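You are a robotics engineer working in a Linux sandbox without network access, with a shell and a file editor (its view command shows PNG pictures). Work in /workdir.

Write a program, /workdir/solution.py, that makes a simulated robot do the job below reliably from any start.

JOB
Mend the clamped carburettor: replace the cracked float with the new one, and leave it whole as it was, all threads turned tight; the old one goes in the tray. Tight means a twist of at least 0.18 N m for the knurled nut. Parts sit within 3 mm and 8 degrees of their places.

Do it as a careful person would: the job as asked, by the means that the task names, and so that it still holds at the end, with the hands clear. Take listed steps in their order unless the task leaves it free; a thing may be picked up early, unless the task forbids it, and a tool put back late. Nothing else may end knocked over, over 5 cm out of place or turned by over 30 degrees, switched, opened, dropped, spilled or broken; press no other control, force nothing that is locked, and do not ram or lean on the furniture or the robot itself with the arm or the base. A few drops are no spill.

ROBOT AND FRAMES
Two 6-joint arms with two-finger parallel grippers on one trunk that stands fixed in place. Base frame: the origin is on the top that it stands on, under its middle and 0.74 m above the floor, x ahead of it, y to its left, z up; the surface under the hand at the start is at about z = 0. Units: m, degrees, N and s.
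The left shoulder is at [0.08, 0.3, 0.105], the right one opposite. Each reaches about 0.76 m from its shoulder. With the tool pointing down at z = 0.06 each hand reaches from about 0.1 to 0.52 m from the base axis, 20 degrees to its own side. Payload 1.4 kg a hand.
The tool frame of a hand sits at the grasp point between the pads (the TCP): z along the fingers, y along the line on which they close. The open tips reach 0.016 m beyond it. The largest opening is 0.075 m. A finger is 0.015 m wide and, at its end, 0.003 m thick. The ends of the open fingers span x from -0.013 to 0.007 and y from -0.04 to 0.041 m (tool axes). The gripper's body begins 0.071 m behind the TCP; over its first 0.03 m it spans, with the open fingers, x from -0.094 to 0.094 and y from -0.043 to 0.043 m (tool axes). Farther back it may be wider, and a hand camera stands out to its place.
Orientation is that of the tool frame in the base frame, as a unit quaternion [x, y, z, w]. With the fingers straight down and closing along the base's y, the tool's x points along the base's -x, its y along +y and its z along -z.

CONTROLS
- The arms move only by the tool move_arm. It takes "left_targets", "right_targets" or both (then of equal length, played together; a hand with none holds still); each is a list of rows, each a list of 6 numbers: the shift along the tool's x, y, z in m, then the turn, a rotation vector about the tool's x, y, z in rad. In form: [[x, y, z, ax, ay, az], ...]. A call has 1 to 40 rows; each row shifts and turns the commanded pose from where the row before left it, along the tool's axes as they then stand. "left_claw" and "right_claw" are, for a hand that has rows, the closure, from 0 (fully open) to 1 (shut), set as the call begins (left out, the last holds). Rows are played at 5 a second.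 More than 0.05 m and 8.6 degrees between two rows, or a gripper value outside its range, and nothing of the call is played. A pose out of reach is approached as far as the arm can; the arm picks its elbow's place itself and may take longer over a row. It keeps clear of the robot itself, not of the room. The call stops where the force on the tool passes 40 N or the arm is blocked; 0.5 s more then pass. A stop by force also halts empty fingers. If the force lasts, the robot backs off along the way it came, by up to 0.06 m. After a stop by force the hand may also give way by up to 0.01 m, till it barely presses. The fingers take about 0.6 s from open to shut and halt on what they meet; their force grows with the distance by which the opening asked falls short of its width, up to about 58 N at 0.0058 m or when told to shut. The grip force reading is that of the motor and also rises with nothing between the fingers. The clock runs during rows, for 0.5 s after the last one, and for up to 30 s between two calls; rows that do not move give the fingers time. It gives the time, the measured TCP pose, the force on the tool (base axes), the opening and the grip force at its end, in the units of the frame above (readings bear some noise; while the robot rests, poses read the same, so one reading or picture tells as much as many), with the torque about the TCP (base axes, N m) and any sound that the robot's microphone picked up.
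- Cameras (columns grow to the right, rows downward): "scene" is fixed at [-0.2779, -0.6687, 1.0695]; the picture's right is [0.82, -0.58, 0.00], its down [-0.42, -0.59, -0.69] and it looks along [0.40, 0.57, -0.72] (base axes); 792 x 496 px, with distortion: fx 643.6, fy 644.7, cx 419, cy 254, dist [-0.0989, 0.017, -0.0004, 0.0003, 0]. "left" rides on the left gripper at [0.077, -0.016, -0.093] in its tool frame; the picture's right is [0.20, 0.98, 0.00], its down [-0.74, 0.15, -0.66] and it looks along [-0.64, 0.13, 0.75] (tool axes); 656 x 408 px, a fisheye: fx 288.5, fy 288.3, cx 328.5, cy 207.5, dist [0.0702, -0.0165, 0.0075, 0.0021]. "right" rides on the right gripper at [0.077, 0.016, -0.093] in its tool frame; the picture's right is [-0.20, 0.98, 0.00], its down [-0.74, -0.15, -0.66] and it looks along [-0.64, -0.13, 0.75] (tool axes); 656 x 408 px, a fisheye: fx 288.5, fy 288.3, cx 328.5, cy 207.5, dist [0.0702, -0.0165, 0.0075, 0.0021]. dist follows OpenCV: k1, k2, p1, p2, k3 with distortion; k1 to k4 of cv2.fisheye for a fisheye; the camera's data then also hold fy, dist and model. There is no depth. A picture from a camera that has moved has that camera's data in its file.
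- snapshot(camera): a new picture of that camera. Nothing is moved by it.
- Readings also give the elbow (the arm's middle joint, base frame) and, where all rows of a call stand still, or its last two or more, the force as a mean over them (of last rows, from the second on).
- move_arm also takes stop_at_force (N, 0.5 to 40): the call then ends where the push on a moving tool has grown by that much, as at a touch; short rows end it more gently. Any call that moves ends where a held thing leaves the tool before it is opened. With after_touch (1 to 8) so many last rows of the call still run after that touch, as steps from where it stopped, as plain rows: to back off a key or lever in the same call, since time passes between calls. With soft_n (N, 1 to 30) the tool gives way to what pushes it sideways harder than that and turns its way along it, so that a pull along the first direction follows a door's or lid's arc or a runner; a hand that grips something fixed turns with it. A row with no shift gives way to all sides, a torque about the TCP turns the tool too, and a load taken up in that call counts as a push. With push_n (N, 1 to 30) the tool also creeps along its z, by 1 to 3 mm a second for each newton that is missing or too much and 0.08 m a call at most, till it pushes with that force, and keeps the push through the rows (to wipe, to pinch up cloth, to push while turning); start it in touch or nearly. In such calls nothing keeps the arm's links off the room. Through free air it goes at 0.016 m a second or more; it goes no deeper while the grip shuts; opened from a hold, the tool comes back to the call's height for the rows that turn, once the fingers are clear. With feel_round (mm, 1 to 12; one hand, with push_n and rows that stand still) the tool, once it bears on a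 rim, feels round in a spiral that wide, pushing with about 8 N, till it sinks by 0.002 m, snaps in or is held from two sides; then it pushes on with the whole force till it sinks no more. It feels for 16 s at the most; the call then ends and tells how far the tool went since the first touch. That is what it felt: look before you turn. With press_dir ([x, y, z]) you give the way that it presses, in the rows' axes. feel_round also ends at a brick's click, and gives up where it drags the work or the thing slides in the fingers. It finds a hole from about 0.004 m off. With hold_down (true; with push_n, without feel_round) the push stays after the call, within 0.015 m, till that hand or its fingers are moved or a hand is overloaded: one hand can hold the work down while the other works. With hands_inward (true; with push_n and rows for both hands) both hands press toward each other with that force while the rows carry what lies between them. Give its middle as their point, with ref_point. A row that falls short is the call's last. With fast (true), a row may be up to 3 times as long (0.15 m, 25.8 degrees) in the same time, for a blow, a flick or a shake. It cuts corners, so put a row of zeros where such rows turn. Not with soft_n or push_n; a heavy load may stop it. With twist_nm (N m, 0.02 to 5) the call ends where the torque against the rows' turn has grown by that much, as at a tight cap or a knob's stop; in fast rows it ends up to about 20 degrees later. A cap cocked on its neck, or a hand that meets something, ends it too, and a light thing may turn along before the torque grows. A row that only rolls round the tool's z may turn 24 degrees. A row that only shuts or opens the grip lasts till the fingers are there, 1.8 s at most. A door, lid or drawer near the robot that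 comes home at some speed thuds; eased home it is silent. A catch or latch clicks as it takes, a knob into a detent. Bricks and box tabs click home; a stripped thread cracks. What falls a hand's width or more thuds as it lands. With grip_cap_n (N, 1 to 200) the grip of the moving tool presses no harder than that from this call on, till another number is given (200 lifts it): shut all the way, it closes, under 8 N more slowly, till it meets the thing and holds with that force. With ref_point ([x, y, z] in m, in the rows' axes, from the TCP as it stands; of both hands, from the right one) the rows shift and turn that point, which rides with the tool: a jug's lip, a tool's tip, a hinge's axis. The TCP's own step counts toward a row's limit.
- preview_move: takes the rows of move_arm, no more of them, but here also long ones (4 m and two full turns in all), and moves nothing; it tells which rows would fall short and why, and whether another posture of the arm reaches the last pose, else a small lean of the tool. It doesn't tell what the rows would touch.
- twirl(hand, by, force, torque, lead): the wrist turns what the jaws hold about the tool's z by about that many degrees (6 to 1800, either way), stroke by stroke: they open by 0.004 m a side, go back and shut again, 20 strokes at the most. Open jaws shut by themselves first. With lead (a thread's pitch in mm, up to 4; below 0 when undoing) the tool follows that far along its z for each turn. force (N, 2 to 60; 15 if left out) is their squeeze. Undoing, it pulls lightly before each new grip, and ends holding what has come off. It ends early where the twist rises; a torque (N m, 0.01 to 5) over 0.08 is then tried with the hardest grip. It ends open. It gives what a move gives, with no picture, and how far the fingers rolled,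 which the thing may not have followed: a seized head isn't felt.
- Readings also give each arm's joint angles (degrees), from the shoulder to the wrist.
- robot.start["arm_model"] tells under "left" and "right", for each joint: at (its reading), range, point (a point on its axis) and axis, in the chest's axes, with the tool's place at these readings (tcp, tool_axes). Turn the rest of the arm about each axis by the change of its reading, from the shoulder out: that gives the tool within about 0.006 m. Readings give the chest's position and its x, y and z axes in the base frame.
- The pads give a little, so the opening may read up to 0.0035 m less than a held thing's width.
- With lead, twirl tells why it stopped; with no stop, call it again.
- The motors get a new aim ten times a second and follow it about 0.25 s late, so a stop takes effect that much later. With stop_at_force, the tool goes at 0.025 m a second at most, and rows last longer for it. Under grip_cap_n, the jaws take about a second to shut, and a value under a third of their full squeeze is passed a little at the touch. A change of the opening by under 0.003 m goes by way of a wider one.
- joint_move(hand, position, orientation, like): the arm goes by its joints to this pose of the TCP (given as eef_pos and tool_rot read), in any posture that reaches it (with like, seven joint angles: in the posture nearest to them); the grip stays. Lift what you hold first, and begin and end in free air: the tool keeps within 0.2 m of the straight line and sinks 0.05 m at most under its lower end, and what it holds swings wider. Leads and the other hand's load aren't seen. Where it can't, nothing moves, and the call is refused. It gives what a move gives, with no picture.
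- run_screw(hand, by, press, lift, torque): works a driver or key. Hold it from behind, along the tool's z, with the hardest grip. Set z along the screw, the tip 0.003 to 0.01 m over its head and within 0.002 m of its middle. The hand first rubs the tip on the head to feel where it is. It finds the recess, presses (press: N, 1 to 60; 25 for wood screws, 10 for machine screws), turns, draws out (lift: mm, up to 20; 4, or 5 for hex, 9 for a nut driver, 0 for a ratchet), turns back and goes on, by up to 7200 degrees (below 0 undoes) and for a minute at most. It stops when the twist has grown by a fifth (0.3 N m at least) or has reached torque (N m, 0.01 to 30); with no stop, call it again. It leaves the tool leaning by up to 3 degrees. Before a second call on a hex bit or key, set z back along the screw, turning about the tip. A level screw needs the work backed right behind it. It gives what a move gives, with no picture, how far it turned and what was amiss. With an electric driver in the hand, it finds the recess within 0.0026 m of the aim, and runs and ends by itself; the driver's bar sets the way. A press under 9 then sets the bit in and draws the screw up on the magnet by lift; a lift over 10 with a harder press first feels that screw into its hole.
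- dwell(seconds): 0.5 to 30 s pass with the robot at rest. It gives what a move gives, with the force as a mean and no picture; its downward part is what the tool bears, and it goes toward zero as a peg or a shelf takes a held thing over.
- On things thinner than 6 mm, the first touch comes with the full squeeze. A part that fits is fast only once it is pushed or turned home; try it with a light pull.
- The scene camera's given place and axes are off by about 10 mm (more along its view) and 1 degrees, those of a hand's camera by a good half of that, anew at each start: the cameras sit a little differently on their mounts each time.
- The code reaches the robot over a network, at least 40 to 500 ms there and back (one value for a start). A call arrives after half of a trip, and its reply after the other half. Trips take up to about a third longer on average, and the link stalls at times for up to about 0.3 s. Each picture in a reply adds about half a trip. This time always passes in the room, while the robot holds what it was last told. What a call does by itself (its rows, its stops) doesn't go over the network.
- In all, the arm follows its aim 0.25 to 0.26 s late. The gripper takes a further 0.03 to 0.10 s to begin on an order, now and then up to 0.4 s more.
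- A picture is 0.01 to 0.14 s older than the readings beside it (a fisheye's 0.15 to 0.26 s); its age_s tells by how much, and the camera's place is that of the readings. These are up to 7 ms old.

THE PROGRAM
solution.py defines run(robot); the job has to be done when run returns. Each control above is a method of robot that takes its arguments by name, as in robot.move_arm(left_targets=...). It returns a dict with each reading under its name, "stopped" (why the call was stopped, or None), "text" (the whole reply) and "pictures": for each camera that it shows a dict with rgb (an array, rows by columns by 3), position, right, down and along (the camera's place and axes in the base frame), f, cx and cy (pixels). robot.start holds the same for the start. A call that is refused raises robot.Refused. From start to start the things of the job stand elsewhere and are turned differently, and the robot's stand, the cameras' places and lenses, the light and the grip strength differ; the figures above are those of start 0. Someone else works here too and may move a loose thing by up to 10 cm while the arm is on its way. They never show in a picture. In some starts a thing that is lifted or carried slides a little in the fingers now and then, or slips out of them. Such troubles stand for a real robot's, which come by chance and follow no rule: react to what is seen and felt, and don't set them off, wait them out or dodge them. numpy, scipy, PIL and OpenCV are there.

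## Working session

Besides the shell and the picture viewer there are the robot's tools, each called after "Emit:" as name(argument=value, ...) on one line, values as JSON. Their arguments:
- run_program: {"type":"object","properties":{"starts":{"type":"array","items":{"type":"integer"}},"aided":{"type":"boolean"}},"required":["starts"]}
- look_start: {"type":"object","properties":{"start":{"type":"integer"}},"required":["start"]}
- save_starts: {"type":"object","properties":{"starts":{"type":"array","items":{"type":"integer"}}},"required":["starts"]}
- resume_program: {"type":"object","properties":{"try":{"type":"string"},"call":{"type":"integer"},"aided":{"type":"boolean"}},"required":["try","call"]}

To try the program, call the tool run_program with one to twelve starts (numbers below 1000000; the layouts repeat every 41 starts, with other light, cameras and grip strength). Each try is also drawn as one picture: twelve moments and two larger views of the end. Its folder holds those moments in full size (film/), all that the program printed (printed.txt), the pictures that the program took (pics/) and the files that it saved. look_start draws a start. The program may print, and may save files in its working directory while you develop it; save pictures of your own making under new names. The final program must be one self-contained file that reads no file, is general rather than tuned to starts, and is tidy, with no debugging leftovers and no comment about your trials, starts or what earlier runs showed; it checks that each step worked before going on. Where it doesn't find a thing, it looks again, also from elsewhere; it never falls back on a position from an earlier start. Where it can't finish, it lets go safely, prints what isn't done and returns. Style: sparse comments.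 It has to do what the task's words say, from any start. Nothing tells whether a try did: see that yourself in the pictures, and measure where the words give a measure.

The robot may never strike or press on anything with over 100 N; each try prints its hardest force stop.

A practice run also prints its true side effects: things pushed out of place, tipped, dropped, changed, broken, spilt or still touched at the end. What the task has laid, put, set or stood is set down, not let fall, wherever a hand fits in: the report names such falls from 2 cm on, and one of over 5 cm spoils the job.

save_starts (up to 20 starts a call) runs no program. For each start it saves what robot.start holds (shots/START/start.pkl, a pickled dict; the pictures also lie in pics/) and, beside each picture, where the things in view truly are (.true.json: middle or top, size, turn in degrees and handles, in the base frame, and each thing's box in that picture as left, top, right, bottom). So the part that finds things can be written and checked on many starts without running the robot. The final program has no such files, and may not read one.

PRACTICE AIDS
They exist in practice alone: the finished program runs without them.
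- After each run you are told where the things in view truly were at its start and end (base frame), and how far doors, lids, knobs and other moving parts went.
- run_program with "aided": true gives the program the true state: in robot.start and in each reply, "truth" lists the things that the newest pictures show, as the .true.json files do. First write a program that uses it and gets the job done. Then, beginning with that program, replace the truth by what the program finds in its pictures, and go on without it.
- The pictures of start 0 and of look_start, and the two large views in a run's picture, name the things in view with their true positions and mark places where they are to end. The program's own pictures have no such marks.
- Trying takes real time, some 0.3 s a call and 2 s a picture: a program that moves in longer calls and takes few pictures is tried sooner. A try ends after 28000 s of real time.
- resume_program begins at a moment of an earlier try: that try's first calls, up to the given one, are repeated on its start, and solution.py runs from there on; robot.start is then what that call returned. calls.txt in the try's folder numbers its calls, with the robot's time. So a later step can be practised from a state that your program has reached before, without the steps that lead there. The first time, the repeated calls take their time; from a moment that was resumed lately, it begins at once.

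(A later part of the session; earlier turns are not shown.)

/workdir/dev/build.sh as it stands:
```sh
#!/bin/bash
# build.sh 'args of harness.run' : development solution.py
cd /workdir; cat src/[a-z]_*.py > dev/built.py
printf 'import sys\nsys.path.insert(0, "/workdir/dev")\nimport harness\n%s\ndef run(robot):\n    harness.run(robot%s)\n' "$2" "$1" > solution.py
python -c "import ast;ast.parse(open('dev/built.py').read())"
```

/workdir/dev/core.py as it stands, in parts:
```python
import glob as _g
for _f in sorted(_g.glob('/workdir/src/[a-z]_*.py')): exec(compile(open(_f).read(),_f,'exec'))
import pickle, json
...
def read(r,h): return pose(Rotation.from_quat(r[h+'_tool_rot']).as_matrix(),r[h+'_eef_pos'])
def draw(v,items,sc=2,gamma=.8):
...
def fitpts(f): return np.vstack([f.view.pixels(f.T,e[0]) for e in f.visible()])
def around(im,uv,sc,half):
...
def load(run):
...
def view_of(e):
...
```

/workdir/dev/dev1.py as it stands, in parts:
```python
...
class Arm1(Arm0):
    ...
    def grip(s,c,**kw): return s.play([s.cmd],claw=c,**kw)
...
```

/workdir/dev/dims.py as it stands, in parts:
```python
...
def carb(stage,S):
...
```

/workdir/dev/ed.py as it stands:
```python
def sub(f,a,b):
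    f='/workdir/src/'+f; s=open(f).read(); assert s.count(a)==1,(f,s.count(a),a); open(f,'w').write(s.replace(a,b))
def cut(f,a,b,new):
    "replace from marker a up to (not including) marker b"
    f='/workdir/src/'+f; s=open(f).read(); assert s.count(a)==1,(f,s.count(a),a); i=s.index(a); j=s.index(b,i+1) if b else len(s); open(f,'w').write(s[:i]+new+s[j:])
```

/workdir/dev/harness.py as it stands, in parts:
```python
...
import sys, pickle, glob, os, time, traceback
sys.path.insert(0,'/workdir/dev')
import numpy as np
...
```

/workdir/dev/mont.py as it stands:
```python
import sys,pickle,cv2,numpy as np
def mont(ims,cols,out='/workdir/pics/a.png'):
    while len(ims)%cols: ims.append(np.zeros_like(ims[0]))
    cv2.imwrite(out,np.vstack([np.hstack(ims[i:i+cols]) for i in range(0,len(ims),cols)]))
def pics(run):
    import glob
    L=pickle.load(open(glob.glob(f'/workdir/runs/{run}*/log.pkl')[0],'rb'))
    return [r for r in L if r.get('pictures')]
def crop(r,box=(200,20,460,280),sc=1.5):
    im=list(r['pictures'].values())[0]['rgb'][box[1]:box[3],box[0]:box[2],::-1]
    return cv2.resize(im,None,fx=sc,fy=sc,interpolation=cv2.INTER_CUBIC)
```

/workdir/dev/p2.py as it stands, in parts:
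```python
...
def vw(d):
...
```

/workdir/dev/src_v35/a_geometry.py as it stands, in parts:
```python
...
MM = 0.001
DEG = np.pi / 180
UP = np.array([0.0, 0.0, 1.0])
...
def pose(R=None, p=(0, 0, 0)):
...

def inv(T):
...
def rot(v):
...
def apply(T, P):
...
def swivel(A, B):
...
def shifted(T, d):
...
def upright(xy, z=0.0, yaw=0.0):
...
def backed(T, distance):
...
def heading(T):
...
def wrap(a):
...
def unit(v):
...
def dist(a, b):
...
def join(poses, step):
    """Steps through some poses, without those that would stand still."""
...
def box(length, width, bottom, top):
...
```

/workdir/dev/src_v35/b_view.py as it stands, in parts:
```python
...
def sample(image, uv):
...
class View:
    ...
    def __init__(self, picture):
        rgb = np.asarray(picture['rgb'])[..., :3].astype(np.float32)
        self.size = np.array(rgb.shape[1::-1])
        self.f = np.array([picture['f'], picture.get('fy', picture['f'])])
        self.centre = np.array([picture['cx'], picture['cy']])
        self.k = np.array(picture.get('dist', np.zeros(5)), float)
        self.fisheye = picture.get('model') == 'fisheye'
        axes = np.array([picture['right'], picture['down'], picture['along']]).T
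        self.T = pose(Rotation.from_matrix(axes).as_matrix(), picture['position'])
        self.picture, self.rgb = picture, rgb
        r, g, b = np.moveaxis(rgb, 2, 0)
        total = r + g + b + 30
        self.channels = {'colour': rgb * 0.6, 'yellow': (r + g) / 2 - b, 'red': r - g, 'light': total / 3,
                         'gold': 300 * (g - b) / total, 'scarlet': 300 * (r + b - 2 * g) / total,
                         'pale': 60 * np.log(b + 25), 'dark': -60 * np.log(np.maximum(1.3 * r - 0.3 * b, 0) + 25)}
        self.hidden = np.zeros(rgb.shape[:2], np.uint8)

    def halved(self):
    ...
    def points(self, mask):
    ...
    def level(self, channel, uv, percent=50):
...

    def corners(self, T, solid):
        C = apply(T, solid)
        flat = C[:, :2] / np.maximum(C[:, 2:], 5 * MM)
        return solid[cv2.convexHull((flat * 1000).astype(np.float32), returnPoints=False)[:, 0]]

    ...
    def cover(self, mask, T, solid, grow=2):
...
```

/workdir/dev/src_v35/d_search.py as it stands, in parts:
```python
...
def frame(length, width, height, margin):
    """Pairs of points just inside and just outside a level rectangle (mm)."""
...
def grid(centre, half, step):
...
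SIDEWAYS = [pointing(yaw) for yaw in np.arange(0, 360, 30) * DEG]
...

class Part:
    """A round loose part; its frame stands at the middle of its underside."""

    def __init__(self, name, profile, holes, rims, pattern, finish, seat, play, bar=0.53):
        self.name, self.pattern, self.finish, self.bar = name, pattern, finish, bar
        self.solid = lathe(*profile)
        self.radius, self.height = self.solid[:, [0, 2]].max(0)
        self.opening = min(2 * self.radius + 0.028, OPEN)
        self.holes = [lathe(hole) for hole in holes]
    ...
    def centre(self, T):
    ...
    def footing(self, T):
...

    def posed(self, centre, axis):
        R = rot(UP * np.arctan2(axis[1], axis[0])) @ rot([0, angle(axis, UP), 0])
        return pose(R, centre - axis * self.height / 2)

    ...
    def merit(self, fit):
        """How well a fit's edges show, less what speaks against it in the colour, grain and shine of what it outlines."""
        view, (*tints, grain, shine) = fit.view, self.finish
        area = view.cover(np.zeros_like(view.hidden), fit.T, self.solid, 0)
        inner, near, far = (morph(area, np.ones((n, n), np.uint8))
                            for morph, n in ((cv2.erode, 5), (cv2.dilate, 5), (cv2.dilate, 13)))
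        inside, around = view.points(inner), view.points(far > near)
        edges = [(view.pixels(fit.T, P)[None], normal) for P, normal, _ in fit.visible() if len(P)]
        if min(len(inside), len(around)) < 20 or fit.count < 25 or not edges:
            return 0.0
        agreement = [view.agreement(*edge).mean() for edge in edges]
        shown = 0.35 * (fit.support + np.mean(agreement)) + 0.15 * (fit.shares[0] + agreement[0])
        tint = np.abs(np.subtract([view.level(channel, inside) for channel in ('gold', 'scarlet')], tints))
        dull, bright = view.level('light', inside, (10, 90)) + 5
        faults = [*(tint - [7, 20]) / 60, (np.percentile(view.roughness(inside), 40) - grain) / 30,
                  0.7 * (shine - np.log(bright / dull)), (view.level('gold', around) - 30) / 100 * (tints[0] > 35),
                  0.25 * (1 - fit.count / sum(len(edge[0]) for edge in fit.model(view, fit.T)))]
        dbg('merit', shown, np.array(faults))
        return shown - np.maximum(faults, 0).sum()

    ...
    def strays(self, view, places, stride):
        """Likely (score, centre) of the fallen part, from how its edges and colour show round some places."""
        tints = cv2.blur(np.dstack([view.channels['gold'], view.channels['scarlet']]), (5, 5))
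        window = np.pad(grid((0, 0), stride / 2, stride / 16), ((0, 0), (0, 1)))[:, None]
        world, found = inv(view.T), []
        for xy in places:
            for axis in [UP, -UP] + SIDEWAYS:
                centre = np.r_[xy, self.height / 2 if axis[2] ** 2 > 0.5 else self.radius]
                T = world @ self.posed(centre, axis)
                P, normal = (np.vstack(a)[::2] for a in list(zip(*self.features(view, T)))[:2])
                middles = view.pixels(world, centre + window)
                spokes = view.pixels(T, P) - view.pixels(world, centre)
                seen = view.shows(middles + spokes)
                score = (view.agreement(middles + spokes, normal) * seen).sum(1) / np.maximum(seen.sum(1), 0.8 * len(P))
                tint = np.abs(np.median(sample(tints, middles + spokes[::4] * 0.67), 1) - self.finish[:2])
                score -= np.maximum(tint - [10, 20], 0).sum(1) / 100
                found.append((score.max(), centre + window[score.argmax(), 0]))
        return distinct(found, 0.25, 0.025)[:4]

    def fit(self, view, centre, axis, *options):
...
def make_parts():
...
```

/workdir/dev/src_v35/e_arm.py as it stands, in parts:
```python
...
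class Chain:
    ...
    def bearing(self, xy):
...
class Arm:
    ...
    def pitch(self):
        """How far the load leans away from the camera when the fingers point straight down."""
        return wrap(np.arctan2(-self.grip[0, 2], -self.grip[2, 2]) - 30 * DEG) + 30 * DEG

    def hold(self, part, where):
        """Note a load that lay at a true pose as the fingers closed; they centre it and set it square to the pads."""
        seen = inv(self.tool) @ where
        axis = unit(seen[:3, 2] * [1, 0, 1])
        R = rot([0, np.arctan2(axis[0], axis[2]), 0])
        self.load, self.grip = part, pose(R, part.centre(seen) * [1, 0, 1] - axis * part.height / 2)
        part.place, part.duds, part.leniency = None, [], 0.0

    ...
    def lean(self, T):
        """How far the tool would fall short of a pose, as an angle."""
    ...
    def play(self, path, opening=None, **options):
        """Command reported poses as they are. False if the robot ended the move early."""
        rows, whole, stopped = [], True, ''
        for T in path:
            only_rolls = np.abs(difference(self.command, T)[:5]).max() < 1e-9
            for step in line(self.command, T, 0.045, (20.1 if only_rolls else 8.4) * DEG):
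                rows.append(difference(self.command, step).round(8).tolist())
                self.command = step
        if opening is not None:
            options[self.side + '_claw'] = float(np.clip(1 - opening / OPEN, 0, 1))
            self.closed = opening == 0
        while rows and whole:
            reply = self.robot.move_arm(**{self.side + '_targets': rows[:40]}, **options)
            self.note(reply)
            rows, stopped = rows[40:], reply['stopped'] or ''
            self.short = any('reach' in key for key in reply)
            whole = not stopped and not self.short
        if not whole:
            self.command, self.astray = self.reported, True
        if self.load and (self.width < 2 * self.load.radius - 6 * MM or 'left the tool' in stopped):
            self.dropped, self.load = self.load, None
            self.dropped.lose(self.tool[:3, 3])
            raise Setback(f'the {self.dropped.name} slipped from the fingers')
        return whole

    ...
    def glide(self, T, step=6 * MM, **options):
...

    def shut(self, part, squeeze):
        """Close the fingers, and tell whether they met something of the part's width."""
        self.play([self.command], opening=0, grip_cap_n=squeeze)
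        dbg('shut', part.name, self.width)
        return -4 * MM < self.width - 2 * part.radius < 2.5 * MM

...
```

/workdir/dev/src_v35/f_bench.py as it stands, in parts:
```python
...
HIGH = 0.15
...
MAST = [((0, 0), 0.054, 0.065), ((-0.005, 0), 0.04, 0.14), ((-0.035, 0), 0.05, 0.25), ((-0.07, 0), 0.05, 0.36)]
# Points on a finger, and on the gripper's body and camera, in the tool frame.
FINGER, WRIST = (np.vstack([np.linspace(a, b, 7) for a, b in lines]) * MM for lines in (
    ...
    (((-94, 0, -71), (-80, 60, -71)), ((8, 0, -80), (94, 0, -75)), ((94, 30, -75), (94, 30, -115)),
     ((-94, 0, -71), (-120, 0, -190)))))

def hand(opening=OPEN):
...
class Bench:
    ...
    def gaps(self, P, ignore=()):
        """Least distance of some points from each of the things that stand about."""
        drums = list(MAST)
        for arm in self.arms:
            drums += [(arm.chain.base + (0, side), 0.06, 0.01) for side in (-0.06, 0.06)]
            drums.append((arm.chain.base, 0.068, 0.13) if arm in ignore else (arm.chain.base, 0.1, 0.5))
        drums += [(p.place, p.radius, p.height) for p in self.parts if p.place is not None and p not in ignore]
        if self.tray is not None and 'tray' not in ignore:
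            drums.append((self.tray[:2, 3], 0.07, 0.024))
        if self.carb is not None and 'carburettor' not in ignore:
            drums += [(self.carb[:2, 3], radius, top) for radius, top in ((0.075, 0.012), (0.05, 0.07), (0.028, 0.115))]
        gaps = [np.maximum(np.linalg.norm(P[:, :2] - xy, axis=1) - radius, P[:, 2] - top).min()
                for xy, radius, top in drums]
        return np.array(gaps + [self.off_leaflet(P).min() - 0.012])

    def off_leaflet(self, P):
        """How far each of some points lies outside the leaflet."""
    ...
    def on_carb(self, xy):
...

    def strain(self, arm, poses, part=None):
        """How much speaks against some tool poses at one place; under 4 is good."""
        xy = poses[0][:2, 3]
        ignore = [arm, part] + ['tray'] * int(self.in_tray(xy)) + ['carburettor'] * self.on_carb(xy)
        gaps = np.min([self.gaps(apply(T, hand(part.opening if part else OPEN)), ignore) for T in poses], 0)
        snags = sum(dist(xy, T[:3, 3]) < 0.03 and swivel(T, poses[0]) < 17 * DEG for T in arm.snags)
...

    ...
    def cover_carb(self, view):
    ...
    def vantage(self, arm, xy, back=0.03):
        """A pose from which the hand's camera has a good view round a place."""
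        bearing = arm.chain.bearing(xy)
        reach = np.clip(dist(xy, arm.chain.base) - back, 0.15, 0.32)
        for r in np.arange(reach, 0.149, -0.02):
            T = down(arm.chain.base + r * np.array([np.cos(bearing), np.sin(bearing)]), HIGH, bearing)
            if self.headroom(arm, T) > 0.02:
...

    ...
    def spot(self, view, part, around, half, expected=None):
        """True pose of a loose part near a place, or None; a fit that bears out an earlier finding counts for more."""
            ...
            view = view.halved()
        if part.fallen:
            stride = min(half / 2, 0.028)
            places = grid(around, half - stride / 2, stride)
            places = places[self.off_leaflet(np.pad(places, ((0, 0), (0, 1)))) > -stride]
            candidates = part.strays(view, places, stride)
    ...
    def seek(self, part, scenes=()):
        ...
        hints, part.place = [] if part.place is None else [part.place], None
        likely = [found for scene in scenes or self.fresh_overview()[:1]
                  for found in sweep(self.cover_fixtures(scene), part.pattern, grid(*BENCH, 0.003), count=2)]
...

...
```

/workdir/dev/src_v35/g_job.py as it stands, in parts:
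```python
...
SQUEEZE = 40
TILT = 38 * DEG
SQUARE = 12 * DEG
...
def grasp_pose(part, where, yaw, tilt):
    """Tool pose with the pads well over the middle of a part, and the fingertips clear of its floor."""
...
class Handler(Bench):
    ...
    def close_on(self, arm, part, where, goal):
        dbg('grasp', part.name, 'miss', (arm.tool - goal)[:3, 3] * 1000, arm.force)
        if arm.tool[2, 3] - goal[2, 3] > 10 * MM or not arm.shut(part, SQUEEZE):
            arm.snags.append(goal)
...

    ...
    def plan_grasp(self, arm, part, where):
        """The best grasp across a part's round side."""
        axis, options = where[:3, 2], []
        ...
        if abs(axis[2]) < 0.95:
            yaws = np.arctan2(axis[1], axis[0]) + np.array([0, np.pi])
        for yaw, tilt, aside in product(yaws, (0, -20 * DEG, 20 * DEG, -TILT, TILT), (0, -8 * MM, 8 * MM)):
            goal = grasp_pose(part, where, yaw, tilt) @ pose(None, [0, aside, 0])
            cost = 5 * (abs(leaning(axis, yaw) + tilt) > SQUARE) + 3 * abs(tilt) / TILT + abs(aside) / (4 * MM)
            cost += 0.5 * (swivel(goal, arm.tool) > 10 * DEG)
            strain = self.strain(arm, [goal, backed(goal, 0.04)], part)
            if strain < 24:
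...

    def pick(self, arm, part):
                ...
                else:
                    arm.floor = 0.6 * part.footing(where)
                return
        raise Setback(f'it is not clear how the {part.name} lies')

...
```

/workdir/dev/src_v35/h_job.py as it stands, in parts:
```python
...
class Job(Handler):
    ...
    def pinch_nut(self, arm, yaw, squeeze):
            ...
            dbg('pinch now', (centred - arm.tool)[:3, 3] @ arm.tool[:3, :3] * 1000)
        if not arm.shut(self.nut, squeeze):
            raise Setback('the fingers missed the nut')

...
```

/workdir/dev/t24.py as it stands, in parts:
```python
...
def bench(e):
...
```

```bash
cd /workdir/dev; cat > /tmp/e.py <<'EOF'
import sys; sys.path.insert(0,'/workdir/dev')
from ed import *
import glob,os
F={os.path.basename(f)[0]:os.path.basename(f) for f in glob.glob('/workdir/src/[a-z]_*.py')}
def where(a):
    hits=[k for k,f in F.items() if a in open('/workdir/src/'+f).read()]; assert len(hits)==1,(a,hits); return F[hits[0]]
def S(a,b): sub(where(a),a,b)
S("""        self.hidden = np.zeros(rgb.shape[:2], np.uint8)
""","""        self.hidden, self.plate, self.bare = np.zeros((3, *rgb.shape[:2]), np.uint8)
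""")
S("""    def corners(self, T, solid):""","""    def share(self, mask, uv):
        return sample(mask.astype(np.float32), uv).mean(-1)

    def mark_plate(self, T):
        \"\"\"Mark where the clamp's plate is, and where it is bare: its hue is even, and that of brass differs a little.\"\"\"
        self.cover(self.plate, T, box(150, 130, 0, 30), 0)
        r, g, b = np.moveaxis(cv2.GaussianBlur(self.rgb, (0, 0), 1), 2, 0)
        self.channels['hue'] = np.arctan2(3 ** 0.5 * (g - b), 2 * r - g - b)
        yellow = self.points(self.plate & (self.channels['gold'] > 30))
        if len(yellow):
            self.bare = self.plate & (np.abs(self.channels['hue'] - self.level('hue', yellow)) < 1.5 * DEG)

    def corners(self, T, solid):""")
S("""                  0.7 * (shine - np.log(bright / dull)), (view.level('gold', around) - 30) / 100 * (tints[0] > 35),
""","""                  0.7 * (shine - np.log(bright / dull)), view.share(view.bare, inside[None])[0] - 0.55,
                  (view.level('gold', around) - 30) / 100 * (tints[0] > 35) * (1 - view.share(view.plate, around[None])[0]),
""")
S("""                tint = np.abs(np.median(sample(tints, middles + spokes[::4] * 0.67), 1) - self.finish[:2])
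                score -= np.maximum(tint - [10, 20], 0).sum(1) / 100
""","""                marks = sample(tints, middles + spokes[::4] * 0.67)
                score -= np.maximum(np.abs(np.median(marks[..., :2], 1) - self.finish[:2]) - [10, 20], 0).sum(1) / 100
                score -= np.maximum(marks[..., 2].mean(1) - 0.6, 0)
""")
S("np.dstack([view.channels['gold'], view.channels['scarlet']])","np.dstack([view.channels['gold'], view.channels['scarlet'], view.bare])")
S("""        if part.fallen:
            stride = min(half / 2, 0.028)
""","""        if part.fallen:
            view.mark_plate(inv(view.T) @ shifted(self.carb, -floor))
            stride = min(half / 2, 0.028)
""")
S("""    def posed(self, centre, axis):""","""    def girth(self, seen):
        \"\"\"The part's width between the pads, at a pose in the tool frame.\"\"\"
        return self.height if endwise(seen) else 2 * self.radius

    def posed(self, centre, axis):""")
S("""class Part:""","""def endwise(seen):
    \"\"\"Whether a part at this pose in the tool frame has its ends to the pads.\"\"\"
    return abs(seen[1, 2]) > 0.7


class Part:""")
S("""        return wrap(np.arctan2(-self.grip[0, 2], -self.grip[2, 2]) - 30 * DEG) + 30 * DEG
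""","""        return 0 if endwise(self.grip) else wrap(np.arctan2(-self.grip[0, 2], -self.grip[2, 2]) - 30 * DEG) + 30 * DEG
""")
S("""        axis = unit(seen[:3, 2] * [1, 0, 1])
        R = rot([0, np.arctan2(axis[0], axis[2]), 0])
        self.load, self.grip = part, pose(R, part.centre(seen) * [1, 0, 1] - axis * part.height / 2)
""","""        x, y, z = seen[:3, 2]
        R = rot([-np.sign(y) * np.pi / 2, 0, 0] if endwise(seen) else [0, np.arctan2(x, z), 0])
        self.load, self.grip = part, pose(R, part.centre(seen) * [1, 0, 1] - R[:, 2] * part.height / 2)
""")
S("self.width < 2 * self.load.radius - 6 * MM","self.width < self.load.girth(self.grip) - 6 * MM")
S("def shut(self, part, squeeze):","def shut(self, width, squeeze):")
S("something of the part's width","something of that width")
S("self.width - 2 * part.radius < 2.5 * MM","self.width - width < 2.5 * MM")
S("not arm.shut(part, SQUEEZE)","not arm.shut(part.girth(inv(goal) @ where), SQUEEZE)")
S("arm.shut(self.nut, squeeze)","arm.shut(2 * self.nut.radius, squeeze)")
S("""            drums += [(self.carb[:2, 3], radius, top) for radius, top in ((0.075, 0.012), (0.05, 0.07), (0.028, 0.115))]
        gaps = [np.maximum(np.linalg.norm(P[:, :2] - xy, axis=1) - radius, P[:, 2] - top).min()
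                for xy, radius, top in drums]
""","""            drums += [(self.carb[:2, 3], 0.075, 0.012), (self.carb[:2, 3], 0.028, 0.115)]
            gaps.append((np.abs(apply(inv(self.carb), P))[:, None] - CLAMPED).max(2).min())
        gaps += [np.maximum(np.linalg.norm(P[:, :2] - xy, axis=1) - radius, P[:, 2] - top).min()
                 for xy, radius, top in drums]
""")
S("        drums = list(MAST)\n","        drums, gaps = list(MAST), []\n")
S("# Points on a finger,","""# Far corners of two boxes round the carburettor's body and the jaws of its clamp.
CLAMPED = np.array([(30, 43, 68), (40, 19, 36)]) * MM
# Points on a finger,""")
S("((-94, 0, -71), (-120, 0, -190)))))","((-94, 0, -71), (-120, 0, -190)), ((-80, 0, -71), (0, 0, -71)))))")
S("""    def strain(self, arm, poses, part=None):""","""    def on_plate(self, xy):
        return self.carb is not None and not self.on_carb(xy) and dist(xy, self.carb[:3, 3]) < 0.08

    def strain(self, arm, poses, part=None):""")
S("""        bearing = arm.chain.bearing(xy)
        reach = np.clip(""","""        yaw = bearing = arm.chain.bearing(xy)
        if self.on_plate(xy):
            yaw += np.clip(wrap(np.arctan2(*(self.carb[:2, 3] - xy)[::-1]) - bearing), -80 * DEG, 80 * DEG)
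        reach = np.clip(""")
S("np.array([np.cos(bearing), np.sin(bearing)]), HIGH, bearing)","np.array([np.cos(bearing), np.sin(bearing)]), HIGH, yaw)")
S("""        likely = [found for scene in scenes""","""        if part.fallen:
            hints += [apply(self.carb, [x, 0, 0])[:2] for x in (-0.05, 0.05)]
        likely = [found for scene in scenes""")
S("""The best grasp across a part's round side.""","""The best grasp across a part's round side; by its ends only where it lies with no room for that.""")
S("""            yaws = np.arctan2(axis[1], axis[0]) + np.array([0, np.pi])
""","""            ways = 4 if abs(axis[2]) < 0.3 and part is not self.cup else 2
            yaws = np.arctan2(axis[1], axis[0]) + np.arange(ways) * 2 * np.pi / ways
""")
S("""            cost += 0.5 * (swivel(goal, arm.tool) > 10 * DEG)
""","""            cost += 0.5 * (swivel(goal, arm.tool) > 10 * DEG) + 14 * endwise(inv(goal) @ where)
""")
S("""                else:
                    arm.floor = 0.6 * part.footing(where)
""","""                elif self.on_plate(goal[:3, 3]):
                    arm.glide(shifted(backed(arm.tool, 0.03), UP * 0.02), 5 * MM)
                else:
                    arm.floor = 0.6 * part.footing(where)
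""")
EOF
python /tmp/e.py; cat > p5.py <<'EOF'
import core; core.dbg=lambda *a:None
from core import *
import sys,time
from p2 import D,vw
class B_(Bench):
    def __init__(s): s.arms=[]; s.leaflet=s.tray=None
pos,neg=pickle.load(open('plate2.pkl','rb'))
last=[]
core.dbg=lambda *a: last.append(a[2]) if a[0]=='spotted' else None
r=[]
for d in D:
    b=B_(); b.parts=make_parts(); b.mounted=[b.parts[2],b.parts[1]]; b.carb=d['carb']; p=b.parts[0]; p.fallen=True
    b.parts[3].place=np.array((0.274,0.069) if '112' in d['run'] else (.185,.211))
    v=b.cover_carb(vw(d)); T=b.spot(v,p,d['carb'][:2,3],.13)
    r.append('%s:%d '%(d['run'][-3:],d['n'])+('none' if T is None else 'm%.2f err%d up%.1f'%(last[-1],dist(p.centre(T),d['nut'])*1000,T[2,2])))
print(' | '.join(r))
r=[]
for e in neg[::3]:
    b=B_(); b.parts=make_parts(); P={p.name:p for p in b.parts}; b.mounted=[P[n] for n in e['mounted']]; b.carb=e['carb']; b.leaflet=e['leaflet']
    for p in (P['nut'],P['new float']):
        p.fallen=True; p.leniency=.07
        T=b.spot(b.cover_carb(view_of(e)),p,b.carb[:2,3],.06); p.fallen=False
        if T is not None:
            near=min(((dist(np.array(t['centre']),p.centre(T)),t['name']) for t in e['truth']))
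            r.append('%s:%d %s m%.2f %s %d %s'%(e['run'],e['n'],p.name,last[-1],np.round(apply(inv(b.carb),p.centre(T))*1000),near[0]*1000,near[1]))
print('\n'.join(r))
EOF
timeout 570 python p5.py 2>&1 | tail -20
```

```text
[('112', 88), ('112', 99), ('112', 106), ('112', 110), ('112', 136), ('112', 158), ('112', 175), ('112', 178), ('112', 184), ('112', 191), ('112', 194), ('112', 218), ('115', 84), ('115', 97), ('115', 101), ('115', 109), ('115', 112), ('115', 135), ('115', 138), ('115', 142), ('115', 151), ('115', 155), ('115', 162), ('115', 165), ('115', 186), ('115', 190), ('115', 227), ('115', 230)]
112:88 m0.57 err2 up1.0 | 112:99 none | 112:106 m0.54 err15 up0.9 | 112:110 m0.54 err9 up0.9 | 112:136 none | 112:158 none | 112:175 m0.58 err8 up0.0 | 112:178 m0.65 err6 up0.9 | 112:184 m0.62 err10 up0.9 | 112:191 m0.62 err13 up0.8 | 112:194 m0.63 err2 up1.0 | 112:218 none | 115:84 m0.63 err0 up0.0 | 115:97 none | 115:101 m0.66 err1 up0.0 | 115:109 m0.53 err6 up0.0 | 115:112 m0.59 err2 up0.0 | 115:135 none | 115:138 m0.73 err1 up0.0 | 115:142 m0.63 err4 up0.0 | 115:151 none | 115:155 m0.55 err6 up0.0 | 115:162 m0.54 err7 up0.0 | 115:165 m0.63 err2 up0.0 | 115:186 none | 115:190 m0.76 err1 up0.1 | 115:227 none | 115:230 m0.58 err5 up0.0
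Traceback (most recent call last):
  File "/workdir/dev/p5.py", line 24, in <module>
    near=min(((dist(np.array(t['centre']),p.centre(T)),t['name']) for t in e['truth']))
  File "/workdir/dev/p5.py", line 24, in <genexpr>
    near=min(((dist(np.array(t['centre']),p.centre(T)),t['name']) for t in e['truth']))
                             ~^^^^^^^^^^
KeyError: 'centre'
```

```bash
cd /workdir/dev; sed -i 's/; print(\[(d\[.run.\]\[-3:\],d\[.n.\]) for d in D\])//' p2.py; sed -i "s/for t in e\['truth'\]))/for t in e['truth'] if 'centre' in t))/" p5.py; sed -n 1,8p /tmp/e.py > /tmp/h.py; head -7 /tmp/h.py > edh.py; cat > /tmp/e2.py <<'EOF'
exec(open('/workdir/dev/edh.py').read())
S("""        for xy in places:
            for axis in [UP, -UP] + SIDEWAYS:
                centre = np.r_[xy, self.height / 2 if axis[2] ** 2 > 0.5 else self.radius]
""","""        for place in places:
            for axis in [UP, -UP] + SIDEWAYS:
                centre = place + UP * (self.height / 2 if axis[2] ** 2 > 0.5 else self.radius)
""")
S("def fits(self, view, centre):","def fits(self, view, centre, level):")
S("(centre + ray * (z - centre[2]) for z in","(centre + ray * (level + z - centre[2]) for z in")
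S("""    def on_plate(self, xy):
        return self.carb is not None and not self.on_carb(xy) and dist(xy, self.carb[:3, 3]) < 0.08
""","""    def by_carb(self, xy):
        return self.carb is not None and not self.on_carb(xy) and dist(xy, self.carb[:3, 3]) < 0.08

    def level(self, xy):
        \"\"\"Height of what a part stands on at a place: the clamp's plate or the bench.\"\"\"
        return PLATE_TOP * (np.abs(apply(inv(self.carb), [*xy[:2], 0])[:2]) < [0.06, 0.05]).all()
""")
S("if self.on_plate(xy):","if self.by_carb(xy):")
S("elif self.on_plate(goal[:3, 3]):","elif self.by_carb(goal[:3, 3]):")
S("TRAY_FLOOR = 0.004\n","TRAY_FLOOR = 0.004\nPLATE_TOP = 0.01\n")
S("0.7 * np.clip(part.footing(expected), -0.025, 0.025))","0.7 * np.clip(part.footing(expected) - self.level(around), -0.025, 0.025))")
S("""            places = grid(around, half - stride / 2, stride)
            places = places[self.off_leaflet(np.pad(places, ((0, 0), (0, 1)))) > -stride]
            candidates = part.strays(view, places, stride)
""","""            places = np.array([[*xy, self.level(xy)] for xy in grid(around, half - stride / 2, stride)])
            candidates = part.strays(view, places[self.off_leaflet(places) > -stride], stride)
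""")
S("""            prior = 0.2 * (score - 0.6) - 0.08 * duds
            fits = [(prior, fit) for fit in part.fits(view, centre)]
""","""            prior, level = 0.2 * (score - 0.6) - 0.08 * duds, self.level(centre)
            fits = [(prior, fit) for fit in part.fits(view, centre, level)]
""")
S("""                if abs(P[:, 2].min()) < 0.03 and self.off_leaflet(P).min() > -0.025:
""","""                afloat = abs(P[:, 2].min() - level)
                if afloat < 0.03 and self.off_leaflet(P).min() > -0.025:
""")
S("6 * max(abs(P[:, 2].min()) - 0.01, 0), T))","6 * max(afloat - 0.01 + 0.6 * level, 0), T))")
EOF
python /tmp/e2.py; timeout 570 python p5.py 2>&1 | tail -20
```

```text
112:88 m0.58 err1 up1.0 | 112:99 m0.62 err2 up1.0 | 112:106 none | 112:110 m0.62 err0 up1.0 | 112:136 none | 112:158 m0.69 err9 up1.0 | 112:175 m0.57 err2 up1.0 | 112:178 m0.59 err6 up0.9 | 112:184 m0.59 err0 up1.0 | 112:191 m0.57 err4 up1.0 | 112:194 m0.66 err2 up1.0 | 112:218 none | 115:84 m0.64 err0 up0.0 | 115:97 none | 115:101 m0.60 err1 up0.0 | 115:109 none | 115:112 m0.62 err6 up0.0 | 115:135 m0.59 err2 up0.0 | 115:138 m0.75 err1 up0.0 | 115:142 m0.60 err4 up0.0 | 115:151 none | 115:155 m0.55 err2 up0.0 | 115:162 none | 115:165 m0.65 err3 up0.0 | 115:186 none | 115:190 m0.76 err0 up0.0 | 115:227 none | 115:230 m0.56 err5 up0.0
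018_start10:82 nut m0.72 [69. 16. 21.] 7 knurled nut
```

```bash
cd /workdir/dev; cat > p6.py <<'EOF'
import core; core.dbg=lambda *a:None
from core import *
from p2 import D,vw
class B_(Bench):
    def __init__(s): s.arms=[]; s.leaflet=s.tray=None
ims=[]
for d in D:
    if (d['run'][-3:],d['n']) not in [('112',106),('115',97),('115',109),('115',151),('115',162),('115',227)]: continue
    b=B_(); b.parts=make_parts(); b.mounted=[b.parts[2],b.parts[1]]; b.carb=d['carb']; p=b.parts[0]; p.fallen=True
    v=b.cover_carb(vw(d)); v.mark_plate(inv(v.T)@b.carb)
    places=np.array([[*xy,b.level(xy)] for xy in grid(b.carb[:2,3],.116,.028)])
    C=p.strays(v,places,.028); L=[]; core.dbg=lambda *a:L.append(a)
    fits=list(p.fits(v,d['nut'],.01)); ms=[p.merit(f) for f in fits]; i=int(np.argmax(ms)); f=fits[i]
    print(d['n'],[(round(float(s),2),int(dist(c,d['nut'])*1000)) for s,c in C],'best %.2f sup %.2f'%(ms[i],f.support),round(L[i][1],2),L[i][2],(p.centre(v.T@f.T)-d['nut'])*1000)
    uv=fitpts(f); ims.append(around(draw(v,[(uv,(0,0,255))],4),uv,4,100))
cv2.imwrite('/tmp/m.png',np.hstack(ims))
EOF
timeout 300 python p6.py
```

```text
106 [(0.54, 105), (0.47, 1)] best 0.54 sup 0.77 0.54 [-0.11 -0.28 -0.35 -0.45 -0.18  0.    0.  ] [ 0.54  0.88 -0.13]
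97 [(0.29, 21), (0.29, 47), (0.26, 74)] best 0.46 sup 0.67 0.46 [-0.12 -0.32 -0.72 -0.15 -0.21  0.    0.  ] [-5.1   3.38  8.08]
109 [(0.31, 5), (0.3, 47), (0.27, 75)] best 0.57 sup 0.86 0.57 [-0.1  -0.31 -0.69 -0.24 -0.37  0.    0.01] [-1.83  6.47  6.66]
151 [(0.29, 52), (0.29, 1)] best 0.47 sup 0.65 0.47 [-0.11 -0.31 -0.79 -0.17 -0.23  0.    0.  ] [-2.99  2.18  2.37]
162 [(0.32, 47), (0.31, 5), (0.28, 75)] best 0.58 sup 0.86 0.58 [-0.1  -0.32 -0.63 -0.26 -0.35  0.    0.  ] [-0.46  4.86  3.86]
227 [(0.28, 38), (0.27, 5)] best 0.48 sup 0.71 0.48 [-0.1  -0.32 -0.79 -0.16 -0.25  0.    0.  ] [-2.46 -0.07  2.17]
```

View /tmp/m.png

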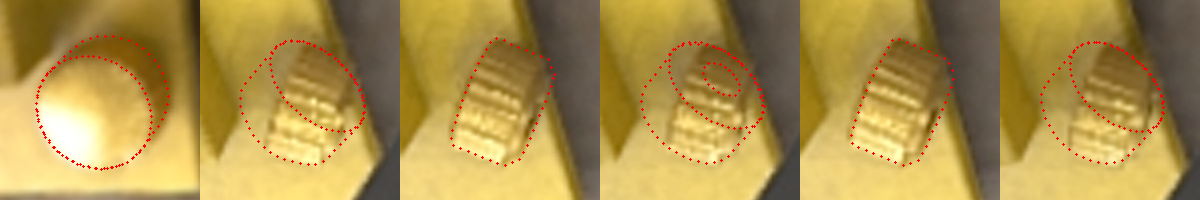

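```bash
cd /workdir/dev; cat > /tmp/e3.py <<'EOF'
exec(open('/workdir/dev/edh.py').read())
S("""            self.bare = self.plate & (np.abs(self.channels['hue'] - self.level('hue', yellow)) < 1.5 * DEG)
""","""            self.bare = self.plate * np.clip(1 - np.abs(self.channels['hue'] - self.level('hue', yellow)) / (3 * DEG), 0, 1)
            self.channels['colour'] = np.dstack([self.rgb * 0.6, HUEW * self.bare]).astype(np.float32)
""")
S("smooth = cv2.GaussianBlur(self.rgb, (0, 0), 0.8)","smooth = cv2.GaussianBlur(self.channels['colour'] / 0.6, (0, 0), 0.8)")
S("np.dstack([view.channels['gold'], view.channels['scarlet'], view.bare])","np.dstack([view.channels['gold'], view.channels['scarlet'], view.bare]).astype(np.float32)")
EOF
python /tmp/e3.py; sed -i 's/^import sys,time/import sys,time; core.HUEW=float(sys.argv[1])/; s/for e in neg\[::3\]/for e in neg[int(sys.argv[2])::int(sys.argv[3])]/' p5.py; (timeout 570 python p5.py 20 0 6 > /tmp/a.txt 2>&1 & timeout 570 python p5.py 45 0 6 > /tmp/b.txt 2>&1; wait); tail -8 /tmp/a.txt; echo; tail -8 /tmp/b.txt
```

```text
112:88 m0.59 err1 up1.0 | 112:99 m0.61 err2 up1.0 | 112:106 m0.56 err5 up1.0 | 112:110 m0.63 err0 up1.0 | 112:136 none | 112:158 m0.68 err10 up1.0 | 112:175 m0.54 err2 up1.0 | 112:178 m0.61 err0 up1.0 | 112:184 m0.57 err4 up1.0 | 112:191 m0.62 err5 up1.0 | 112:194 m0.65 err2 up1.0 | 112:218 none | 115:84 m0.69 err0 up0.0 | 115:97 none | 115:101 m0.72 err2 up0.0 | 115:109 none | 115:112 m0.60 err6 up0.0 | 115:135 m0.59 err2 up0.0 | 115:138 m0.76 err1 up0.0 | 115:142 m0.57 err4 up0.0 | 115:151 none | 115:155 m0.55 err2 up0.0 | 115:162 none | 115:165 m0.65 err3 up0.0 | 115:186 none | 115:190 m0.78 err0 up0.0 | 115:227 none | 115:230 m0.58 err4 up0.0


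112:88 m0.56 err1 up1.0 | 112:99 m0.61 err2 up1.0 | 112:106 m0.54 err3 up1.0 | 112:110 m0.58 err0 up1.0 | 112:136 none | 112:158 m0.67 err10 up1.0 | 112:175 none | 112:178 m0.60 err0 up1.0 | 112:184 m0.56 err2 up1.0 | 112:191 m0.58 err6 up1.0 | 112:194 m0.62 err2 up1.0 | 112:218 none | 115:84 m0.73 err0 up0.0 | 115:97 none | 115:101 m0.73 err2 up0.0 | 115:109 none | 115:112 m0.61 err6 up0.0 | 115:135 m0.64 err3 up0.0 | 115:138 m0.76 err1 up0.0 | 115:142 m0.57 err4 up0.0 | 115:151 none | 115:155 m0.53 err6 up0.0 | 115:162 m0.53 err8 up0.0 | 115:165 m0.61 err6 up0.0 | 115:186 none | 115:190 m0.77 err1 up0.0 | 115:227 m0.55 err4 up0.0 | 115:230 m0.54 err7 up0.0
```

```bash
cd /workdir/dev; cat > /tmp/e4.py <<'EOF'
exec(open('/workdir/dev/edh.py').read())
S("""            self.bare = self.plate * np.clip(1 - np.abs(self.channels['hue'] - self.level('hue', yellow)) / (3 * DEG), 0, 1)
            self.channels['colour'] = np.dstack([self.rgb * 0.6, HUEW * self.bare]).astype(np.float32)
""","""            self.bare = self.plate & (np.abs(self.channels['hue'] - self.level('hue', yellow)) < 1.5 * DEG)
""")
S("smooth = cv2.GaussianBlur(self.channels['colour'] / 0.6, (0, 0), 0.8)","smooth = cv2.GaussianBlur(self.rgb, (0, 0), 0.8)")
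S("view.bare]).astype(np.float32)","view.bare])")
S("""        return sample(mask.astype(np.float32), uv).mean(-1)""","""        return mask[uv[:, 1], uv[:, 0]].mean()""")
S("""        faults = [*(tint""","""        plate, bare = view.share(view.plate, around), view.share(view.bare, inside)
        faults = [*(tint""")
S("""view.share(view.bare, inside[None])[0] - 0.55,
                  (view.level('gold', around) - 30) / 100 * (tints[0] > 35) * (1 - view.share(view.plate, around[None])[0]),
""","""(view.level('gold', around) - 30) / 100 * (tints[0] > 35) * (1 - plate),
""")
S("""                  0.7 * (shine - np.log(bright / dull)), (view.level('gold', around) - 30) / 100 * (tints[0] > 35) * (1 - plate),
                  0.25 * (1 - fit.count""","""                  0.7 * (shine - np.log(bright / dull)), bare - 0.55,
                  (view.level('gold', around) - 30) / 100 * (tints[0] > 35) * (1 - plate),
                  0.25 * (1 - fit.count""")
S("        return shown - np.maximum(faults, 0).sum()","        return shown - np.maximum(faults, 0).sum() + 0.07 * plate * (view.share(view.bare, around) > 0.25)")
S("for axis in sides[:4]]","for axis in sides[:12 if level else 4]]")
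EOF
python /tmp/e4.py; (timeout 570 python p5.py 0 0 4 > /tmp/a.txt 2>&1 & timeout 570 python p5.py 0 2 4 > /tmp/b.txt 2>&1; wait); tail -12 /tmp/a.txt; tail -n +2 /tmp/b.txt | tail -12
```

```text
112:88 m0.65 err1 up1.0 | 112:99 m0.69 err2 up1.0 | 112:106 m0.58 err1 up-0.0 | 112:110 m0.69 err0 up1.0 | 112:136 none | 112:158 m0.76 err9 up1.0 | 112:175 m0.64 err2 up1.0 | 112:178 m0.66 err6 up0.9 | 112:184 m0.66 err0 up1.0 | 112:191 m0.64 err4 up1.0 | 112:194 m0.73 err2 up1.0 | 112:218 none | 115:84 m0.77 err1 up0.0 | 115:97 none | 115:101 m0.75 err0 up0.0 | 115:109 m0.56 err6 up0.0 | 115:112 m0.69 err6 up0.0 | 115:135 m0.66 err2 up0.0 | 115:138 m0.82 err1 up0.0 | 115:142 m0.67 err4 up0.0 | 115:151 none | 115:155 m0.62 err2 up0.0 | 115:162 m0.59 err6 up0.0 | 115:165 m0.72 err3 up0.0 | 115:186 none | 115:190 m0.83 err0 up0.0 | 115:227 none | 115:230 m0.63 err5 up0.0

018_start18:124 nut m0.49 [29. 15. 28.] 35 float cup
```

```bash
cd /workdir; sed -n 78,88p runs/047_start112/calls.txt | tr '\n' ';'; echo; sed -n 74,84p runs/047_start115/calls.txt | tr '\n' ';'; dev/build.sh ", again=(112,1,['cracked float','cup'],{'nut':((0.163,0.093),True),'new float':((0.274,0.069),False)}), stop=2" ''
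```

```text
78 186.2 s move_arm;79 186.4 s snapshot;80 191.4 s preview_move;81 194.5 s move_arm;82 194.7 s snapshot;83 201.3 s preview_move;84 204.5 s move_arm;85 204.7 s snapshot;86 211.6 s preview_move;87 217.1 s move_arm;88 217.4 s preview_move;
74 170.7 s move_arm;75 170.8 s snapshot;76 177.6 s preview_move;77 179.9 s move_arm;78 180.1 s snapshot;79 188.7 s preview_move;80 193.1 s move_arm;81 193.3 s snapshot;82 198.4 s preview_move;83 201.5 s move_arm;84 201.7 s snapshot;
```

Emit:
save_starts(starts=[112,115])

```text
shots/112: start.pkl, pics/000_scene.true.json, pics/000_right.true.json, pics/000_left.true.json
shots/115: start.pkl, pics/000_scene.true.json, pics/000_right.true.json, pics/000_left.true.json
```

Emit:
resume_program(try="047_start112", call=84, aided=true)

```text
start 112: the program ran to its end; ended at 313 s after 43 calls; force stops 0; side effects: cf nut is still touched; picture: runs/049_start112/film.png
truly, at the start (base frame, m): clamped carburettor middle [0.163, 0.093, 0.053], turned -109.0 degrees; new float middle [0.274, 0.069, 0.011], turned -179.0 degrees; float cup middle [0.163, 0.093, 0.083], turned -109.0 degrees; knurled nut middle [0.163, 0.093, 0.107], turned -109.0 degrees; scrap top [0.182, -0.131, 0.004], turned -102.0 degrees; idle screw middle [0.483, -0.252, 0.079], turned to 180.0 degrees (shut 0.0, open 540.0); choke knob middle [0.448, -0.218, 0.054], slid to 0.0 (shut 0.0, open 0.013); throttle lever middle [0.47, -0.243, 0.047], turned to -0.0 degrees (shut 0.0, open 75.0); carburettor leaflet middle [0.421, 0.321, 0.133], turned -89.0 degrees; stripped carburettor middle [0.493, -0.208, 0.046], turned -70.0 degrees; oily cotton waste middle [0.367, -0.134, 0.016]; float pin middle [0.553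, -0.324, 0.001], turned -37.0 degrees; jet needle middle [0.57, -0.289, 0.001], turned -44.0 degrees; big screwdriver middle [0.307, -0.361, 0.013], turned 33.0 degrees; fallen leaf middle [0.484, -0.452, 0.001], turned -120.0 degrees; float bowl middle [0.572, -0.396, 0.02], turned -48.0 degrees
truly, at the end (base frame, m): clamped carburettor middle [0.163, 0.093, 0.053], turned -109.0 degrees; new float middle [0.274, 0.069, 0.011], turned -179.0 degrees; float cup middle [0.162, 0.093, 0.083], turned -109.0 degrees; big screwdriver middle [0.307, -0.361, 0.013], turned 33.0 degrees; tray middle [0.182, -0.131, 0.012], turned -102.0 degrees; carburettor leaflet middle [0.421, 0.321, 0.133], turned -89.0 degrees; choke knob middle [0.448, -0.218, 0.054], slid to 0.0 (shut 0.0, open 0.013); oily cotton waste middle [0.367, -0.134, 0.016]; idle screw middle [0.483, -0.252, 0.079], turned to 180.0 degrees (shut 0.0, open 540.0); throttle lever middle [0.47, -0.243, 0.047], turned to -0.0 degrees (shut 0.0, open 75.0); fallen leaf middle [0.484, -0.452, 0.001], turned -120.0 degrees; pilot jet middle [0.495, -0.215, 0.083], turned -70.0 degrees; stripped carburettor middle [0.493, -0.208, 0.046], turned -70.0 degrees; fallen leaf middle [0.552, -0.488, 0.001], turned -95.0 degrees; float bowl middle [0.572, -0.396, 0.02], turned -48.0 degrees; plunger nut middle [0.528, -0.064, 0.006], turned -125.0 degrees
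truly, parts that move: idle screw turns from 0 (shut) to 540 (open) degrees: 180 at the start, 180 to 180 on the way, 180 at the end; choke knob slides from 0 (shut) to 13 (open) mm: 0 at the start, 0 to 0 on the way, 0 at the end; throttle lever turns from 0 (shut) to 75 (open) degrees: -0 at the start, -0 to -0 on the way, -0 at the end
[27] Trying again: it is not clear how the nut lies.
[43] Traceback (most recent call last):
  File "/workdir/dev/harness.py", line 82, in run
    B.dbg('=====',B.STEPS[k][0],'real %.0f'%(time.time()-t0)); B.attempt(job,B.STEPS[k][1]); save(job,proxy,k+1)
                                                               ~~~~~~~~~^^^^^^^^^^^^^^^^^^^
  File "/workdir/dev/built.py", line 1853, in attempt
    return step(job)
  File "/workdir/dev/built.py", line 1747, in unscrew
    self.park(self.obtain(self.nut, [arm]), [arm])
              ~~~~~~~~~~~^^^^^^^^^^^^^^^^^
  File "/workdir/dev/built.py", line 1581, in obtain
    (self.take_off if part in self.mounted else self.pick)(arm, part)
    ~~~~~~~~~~~~~~~~~~~~~~~~~~~~~~~~~~~~~~~~~~~~~~~~~~~~~~^^^^^^^^^^^
  File "/workdir/dev/built.py", line 1487, in pick
    self.grasp(arm, part, where, goal)
    ~~~~~~~~~~^^^^^^^^^^^^^^^^^^^^^^^^
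  File "/workdir/dev/built.py", line 1426, in grasp
    self.close_on(arm, part, where, goal)
    ~~~~~~~~~~~~~^^^^^^^^^^^^^^^^^^^^^^^^
  File "/workdir/dev/built.py", line 1411, in close_on
    if arm.tool[2, 3] - goal[2, 3] > 10 * MM or not arm.shut(part.girth(inv(goal) @ where), SQUEEZE):
                                                    ~~~~~~~~^^^^^^^^^^^^^^^^^^^^^^^^^^^^^^^^^^^^^^^^
  File "/workdir/dev/built.py", line 889, in shut
    dbg('shut', part.name, self.width)
                ^^^^
NameError: name 'part' is not defined. Did you mean: 'Part'?

real 131.36519050598145 robot 312.7
```

```bash
cd /workdir; sed -i "s/dbg('shut', part.name, self.width)/dbg('shut', width, self.width)/" src/e_arm.py; grep -E "spotted|plan|truth|>>>|near|grasp" runs/049_start112/dbg.txt | cut -c1-150 | tail -28; grep -n "dbg" src/*.py | grep -v "^\S*\s*dbg" | head
```

```text
[10 222]   truth new[274, 69, 0] float[162, 93, 66] knurl[200, 127, 10] tray[182, -131, 0]
[13 226]   truth new[274, 69, 0] float[162, 93, 66] knurl[200, 127, 10] tray[182, -131, 0]
[13 226] spotted nut 0.667 [184.7  129.95  14.83]
[14 226] plan nut -128.754 38.0 [0. 0. 1.]
[17 239]   truth new[274, 69, 0] float[162, 93, 66] knurl[200, 127, 10] tray[182, -131, 0]
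[17 239] spotted nut 0.637 [183.36 128.83  20.3 ]
[18 239] plan nut 50.775 0.0 [0.01 0.   1.  ]
[22 255]   truth new[274, 69, 0] float[162, 93, 66] tray[182, -131, 0]
[22 255] spotted nut 0.664 [158.79 136.58  19.25]
[23 255] plan nut -103.857 38.0 [ 0.   -0.01  1.  ]
[26 268]   truth new[274, 69, 0] float[162, 93, 66] knurl[200, 127, 10] tray[182, -131, 0]
[26 268] spotted nut 0.583 [184.47 131.25  14.39]
[27 268] >>> Trying again: it is not clear how the nut lies.
[30 277]   truth new[274, 69, 0] float[162, 93, 66] knurl[200, 127, 10] tray[182, -131, 0]
[30 277] spotted nut 0.747 [187.07 131.75  16.12]
[31 277] plan nut -127.943 38.0 [-0. -0.  1.]
[34 287]   truth new[274, 69, 0] float[162, 93, 66] knurl[200, 127, 10] tray[182, -131, 0]
[34 287] spotted nut 0.615 [182.6  127.63  18.64]
[35 287] plan nut 50.416 0.0 [0.02 0.01 1.  ]
[39 302]   truth new[274, 69, 0] float[162, 93, 66] tray[182, -131, 0]
[39 302] spotted nut 0.807 [164.72 139.82  23.57]
[41 309] near nut miss [-1.02 -0.61  0.49]
[42 310] grasp nut miss [-0.44 -0.49  6.31] [0.  1.2 8.4]
[43 313] >>> Traceback (most recent call last):
    self.grasp(arm, part, where, goal)
  File "/workdir/dev/built.py", line 1426, in grasp
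```

```bash
cd /workdir/dev; cat > p7.py <<'EOF'
import core; core.dbg=lambda *a:None
from core import *
import sys
L={e['n']:e for e in pickle.load(open(f'/workdir/runs/{sys.argv[1]}/log.pkl','rb')) if e['kind']=='hand'}
ims=[]
for n in sys.argv[2:]:
    e=L[int(n)]; v=view_of(e); im=cv2.resize(draw(v,[],1),(492,306)); cv2.putText(im,n,(5,20),0,.6,(0,0,255),2); ims.append(im)
    print(n,'carb',e['carb'][:2,3]*1000,round(heading(e['carb'])/DEG),'tool',e['tool'][:3,3]*1000)
cv2.imwrite('/tmp/m.png',np.hstack(ims))
EOF
timeout 100 python p7.py 049_start112 17 22 39; cat > p8.py <<'EOF'
import core; core.dbg=lambda *a:None
from core import *
class R: start=pickle.load(open('/workdir/shots/112/start.pkl','rb'))
class R2:
    start=R.start
    def __getattr__(s,n): return lambda **k: R.start
j=Job(R2()); arm=j.arms[0]; j.mounted=j.mounted[:2]
j.carb=upright((.148,.096),0,-109*DEG); p=j.nut; where=upright((.1847,.13),.01); p.place=where[:2,3]
o=[]
for yaw,tilt in product(arm.chain.bearing(p.place)+np.arange(-105,106,15)*DEG,(0,-20*DEG,20*DEG,-TILT,TILT)):
    g=grasp_pose(p,where,yaw,tilt); cost=5*(abs(tilt)>SQUARE)+3*abs(tilt)/TILT; s=j.strain(arm,[g,backed(g,.04)],p)
    gaps=j.gaps(apply(g,hand(p.opening)),[arm,p])
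    o.append((cost+s,round(yaw/DEG),round(tilt/DEG),round(s,1),round(arm.lean(backed(g,.04))/DEG,1),np.round(gaps[[0,-3,-2]]*1000)))
for r in sorted(o,key=lambda r:r[0])[:7]: print(round(r[0],1),*r[1:])
EOF
timeout 200 python p8.py
```

```text
17 carb [151.15  98.31] 74 tool [201.41 155.61  58.99]
22 carb [151.15  98.31] 74 tool [184.49 128.61  67.66]
39 carb [151.15  98.31] 74 tool [182.54 127.66  63.81]
15.5 -129 38 7.5 0.0 [ 3.  1. 15.]
15.9 51 -38 7.9 0.0 [ 3.  0. 15.]
16.0 51 0 16.0 0.0 [ 6.  1. -9.]
16.0 51 -20 9.4 0.0 [4. 0. 5.]
16.7 36 0 16.7 0.0 [ 1.  1. -9.]
17.2 36 -20 10.6 0.0 [-1.  0.  5.]
17.3 -129 20 10.8 0.0 [-0.  1.  0.]
```

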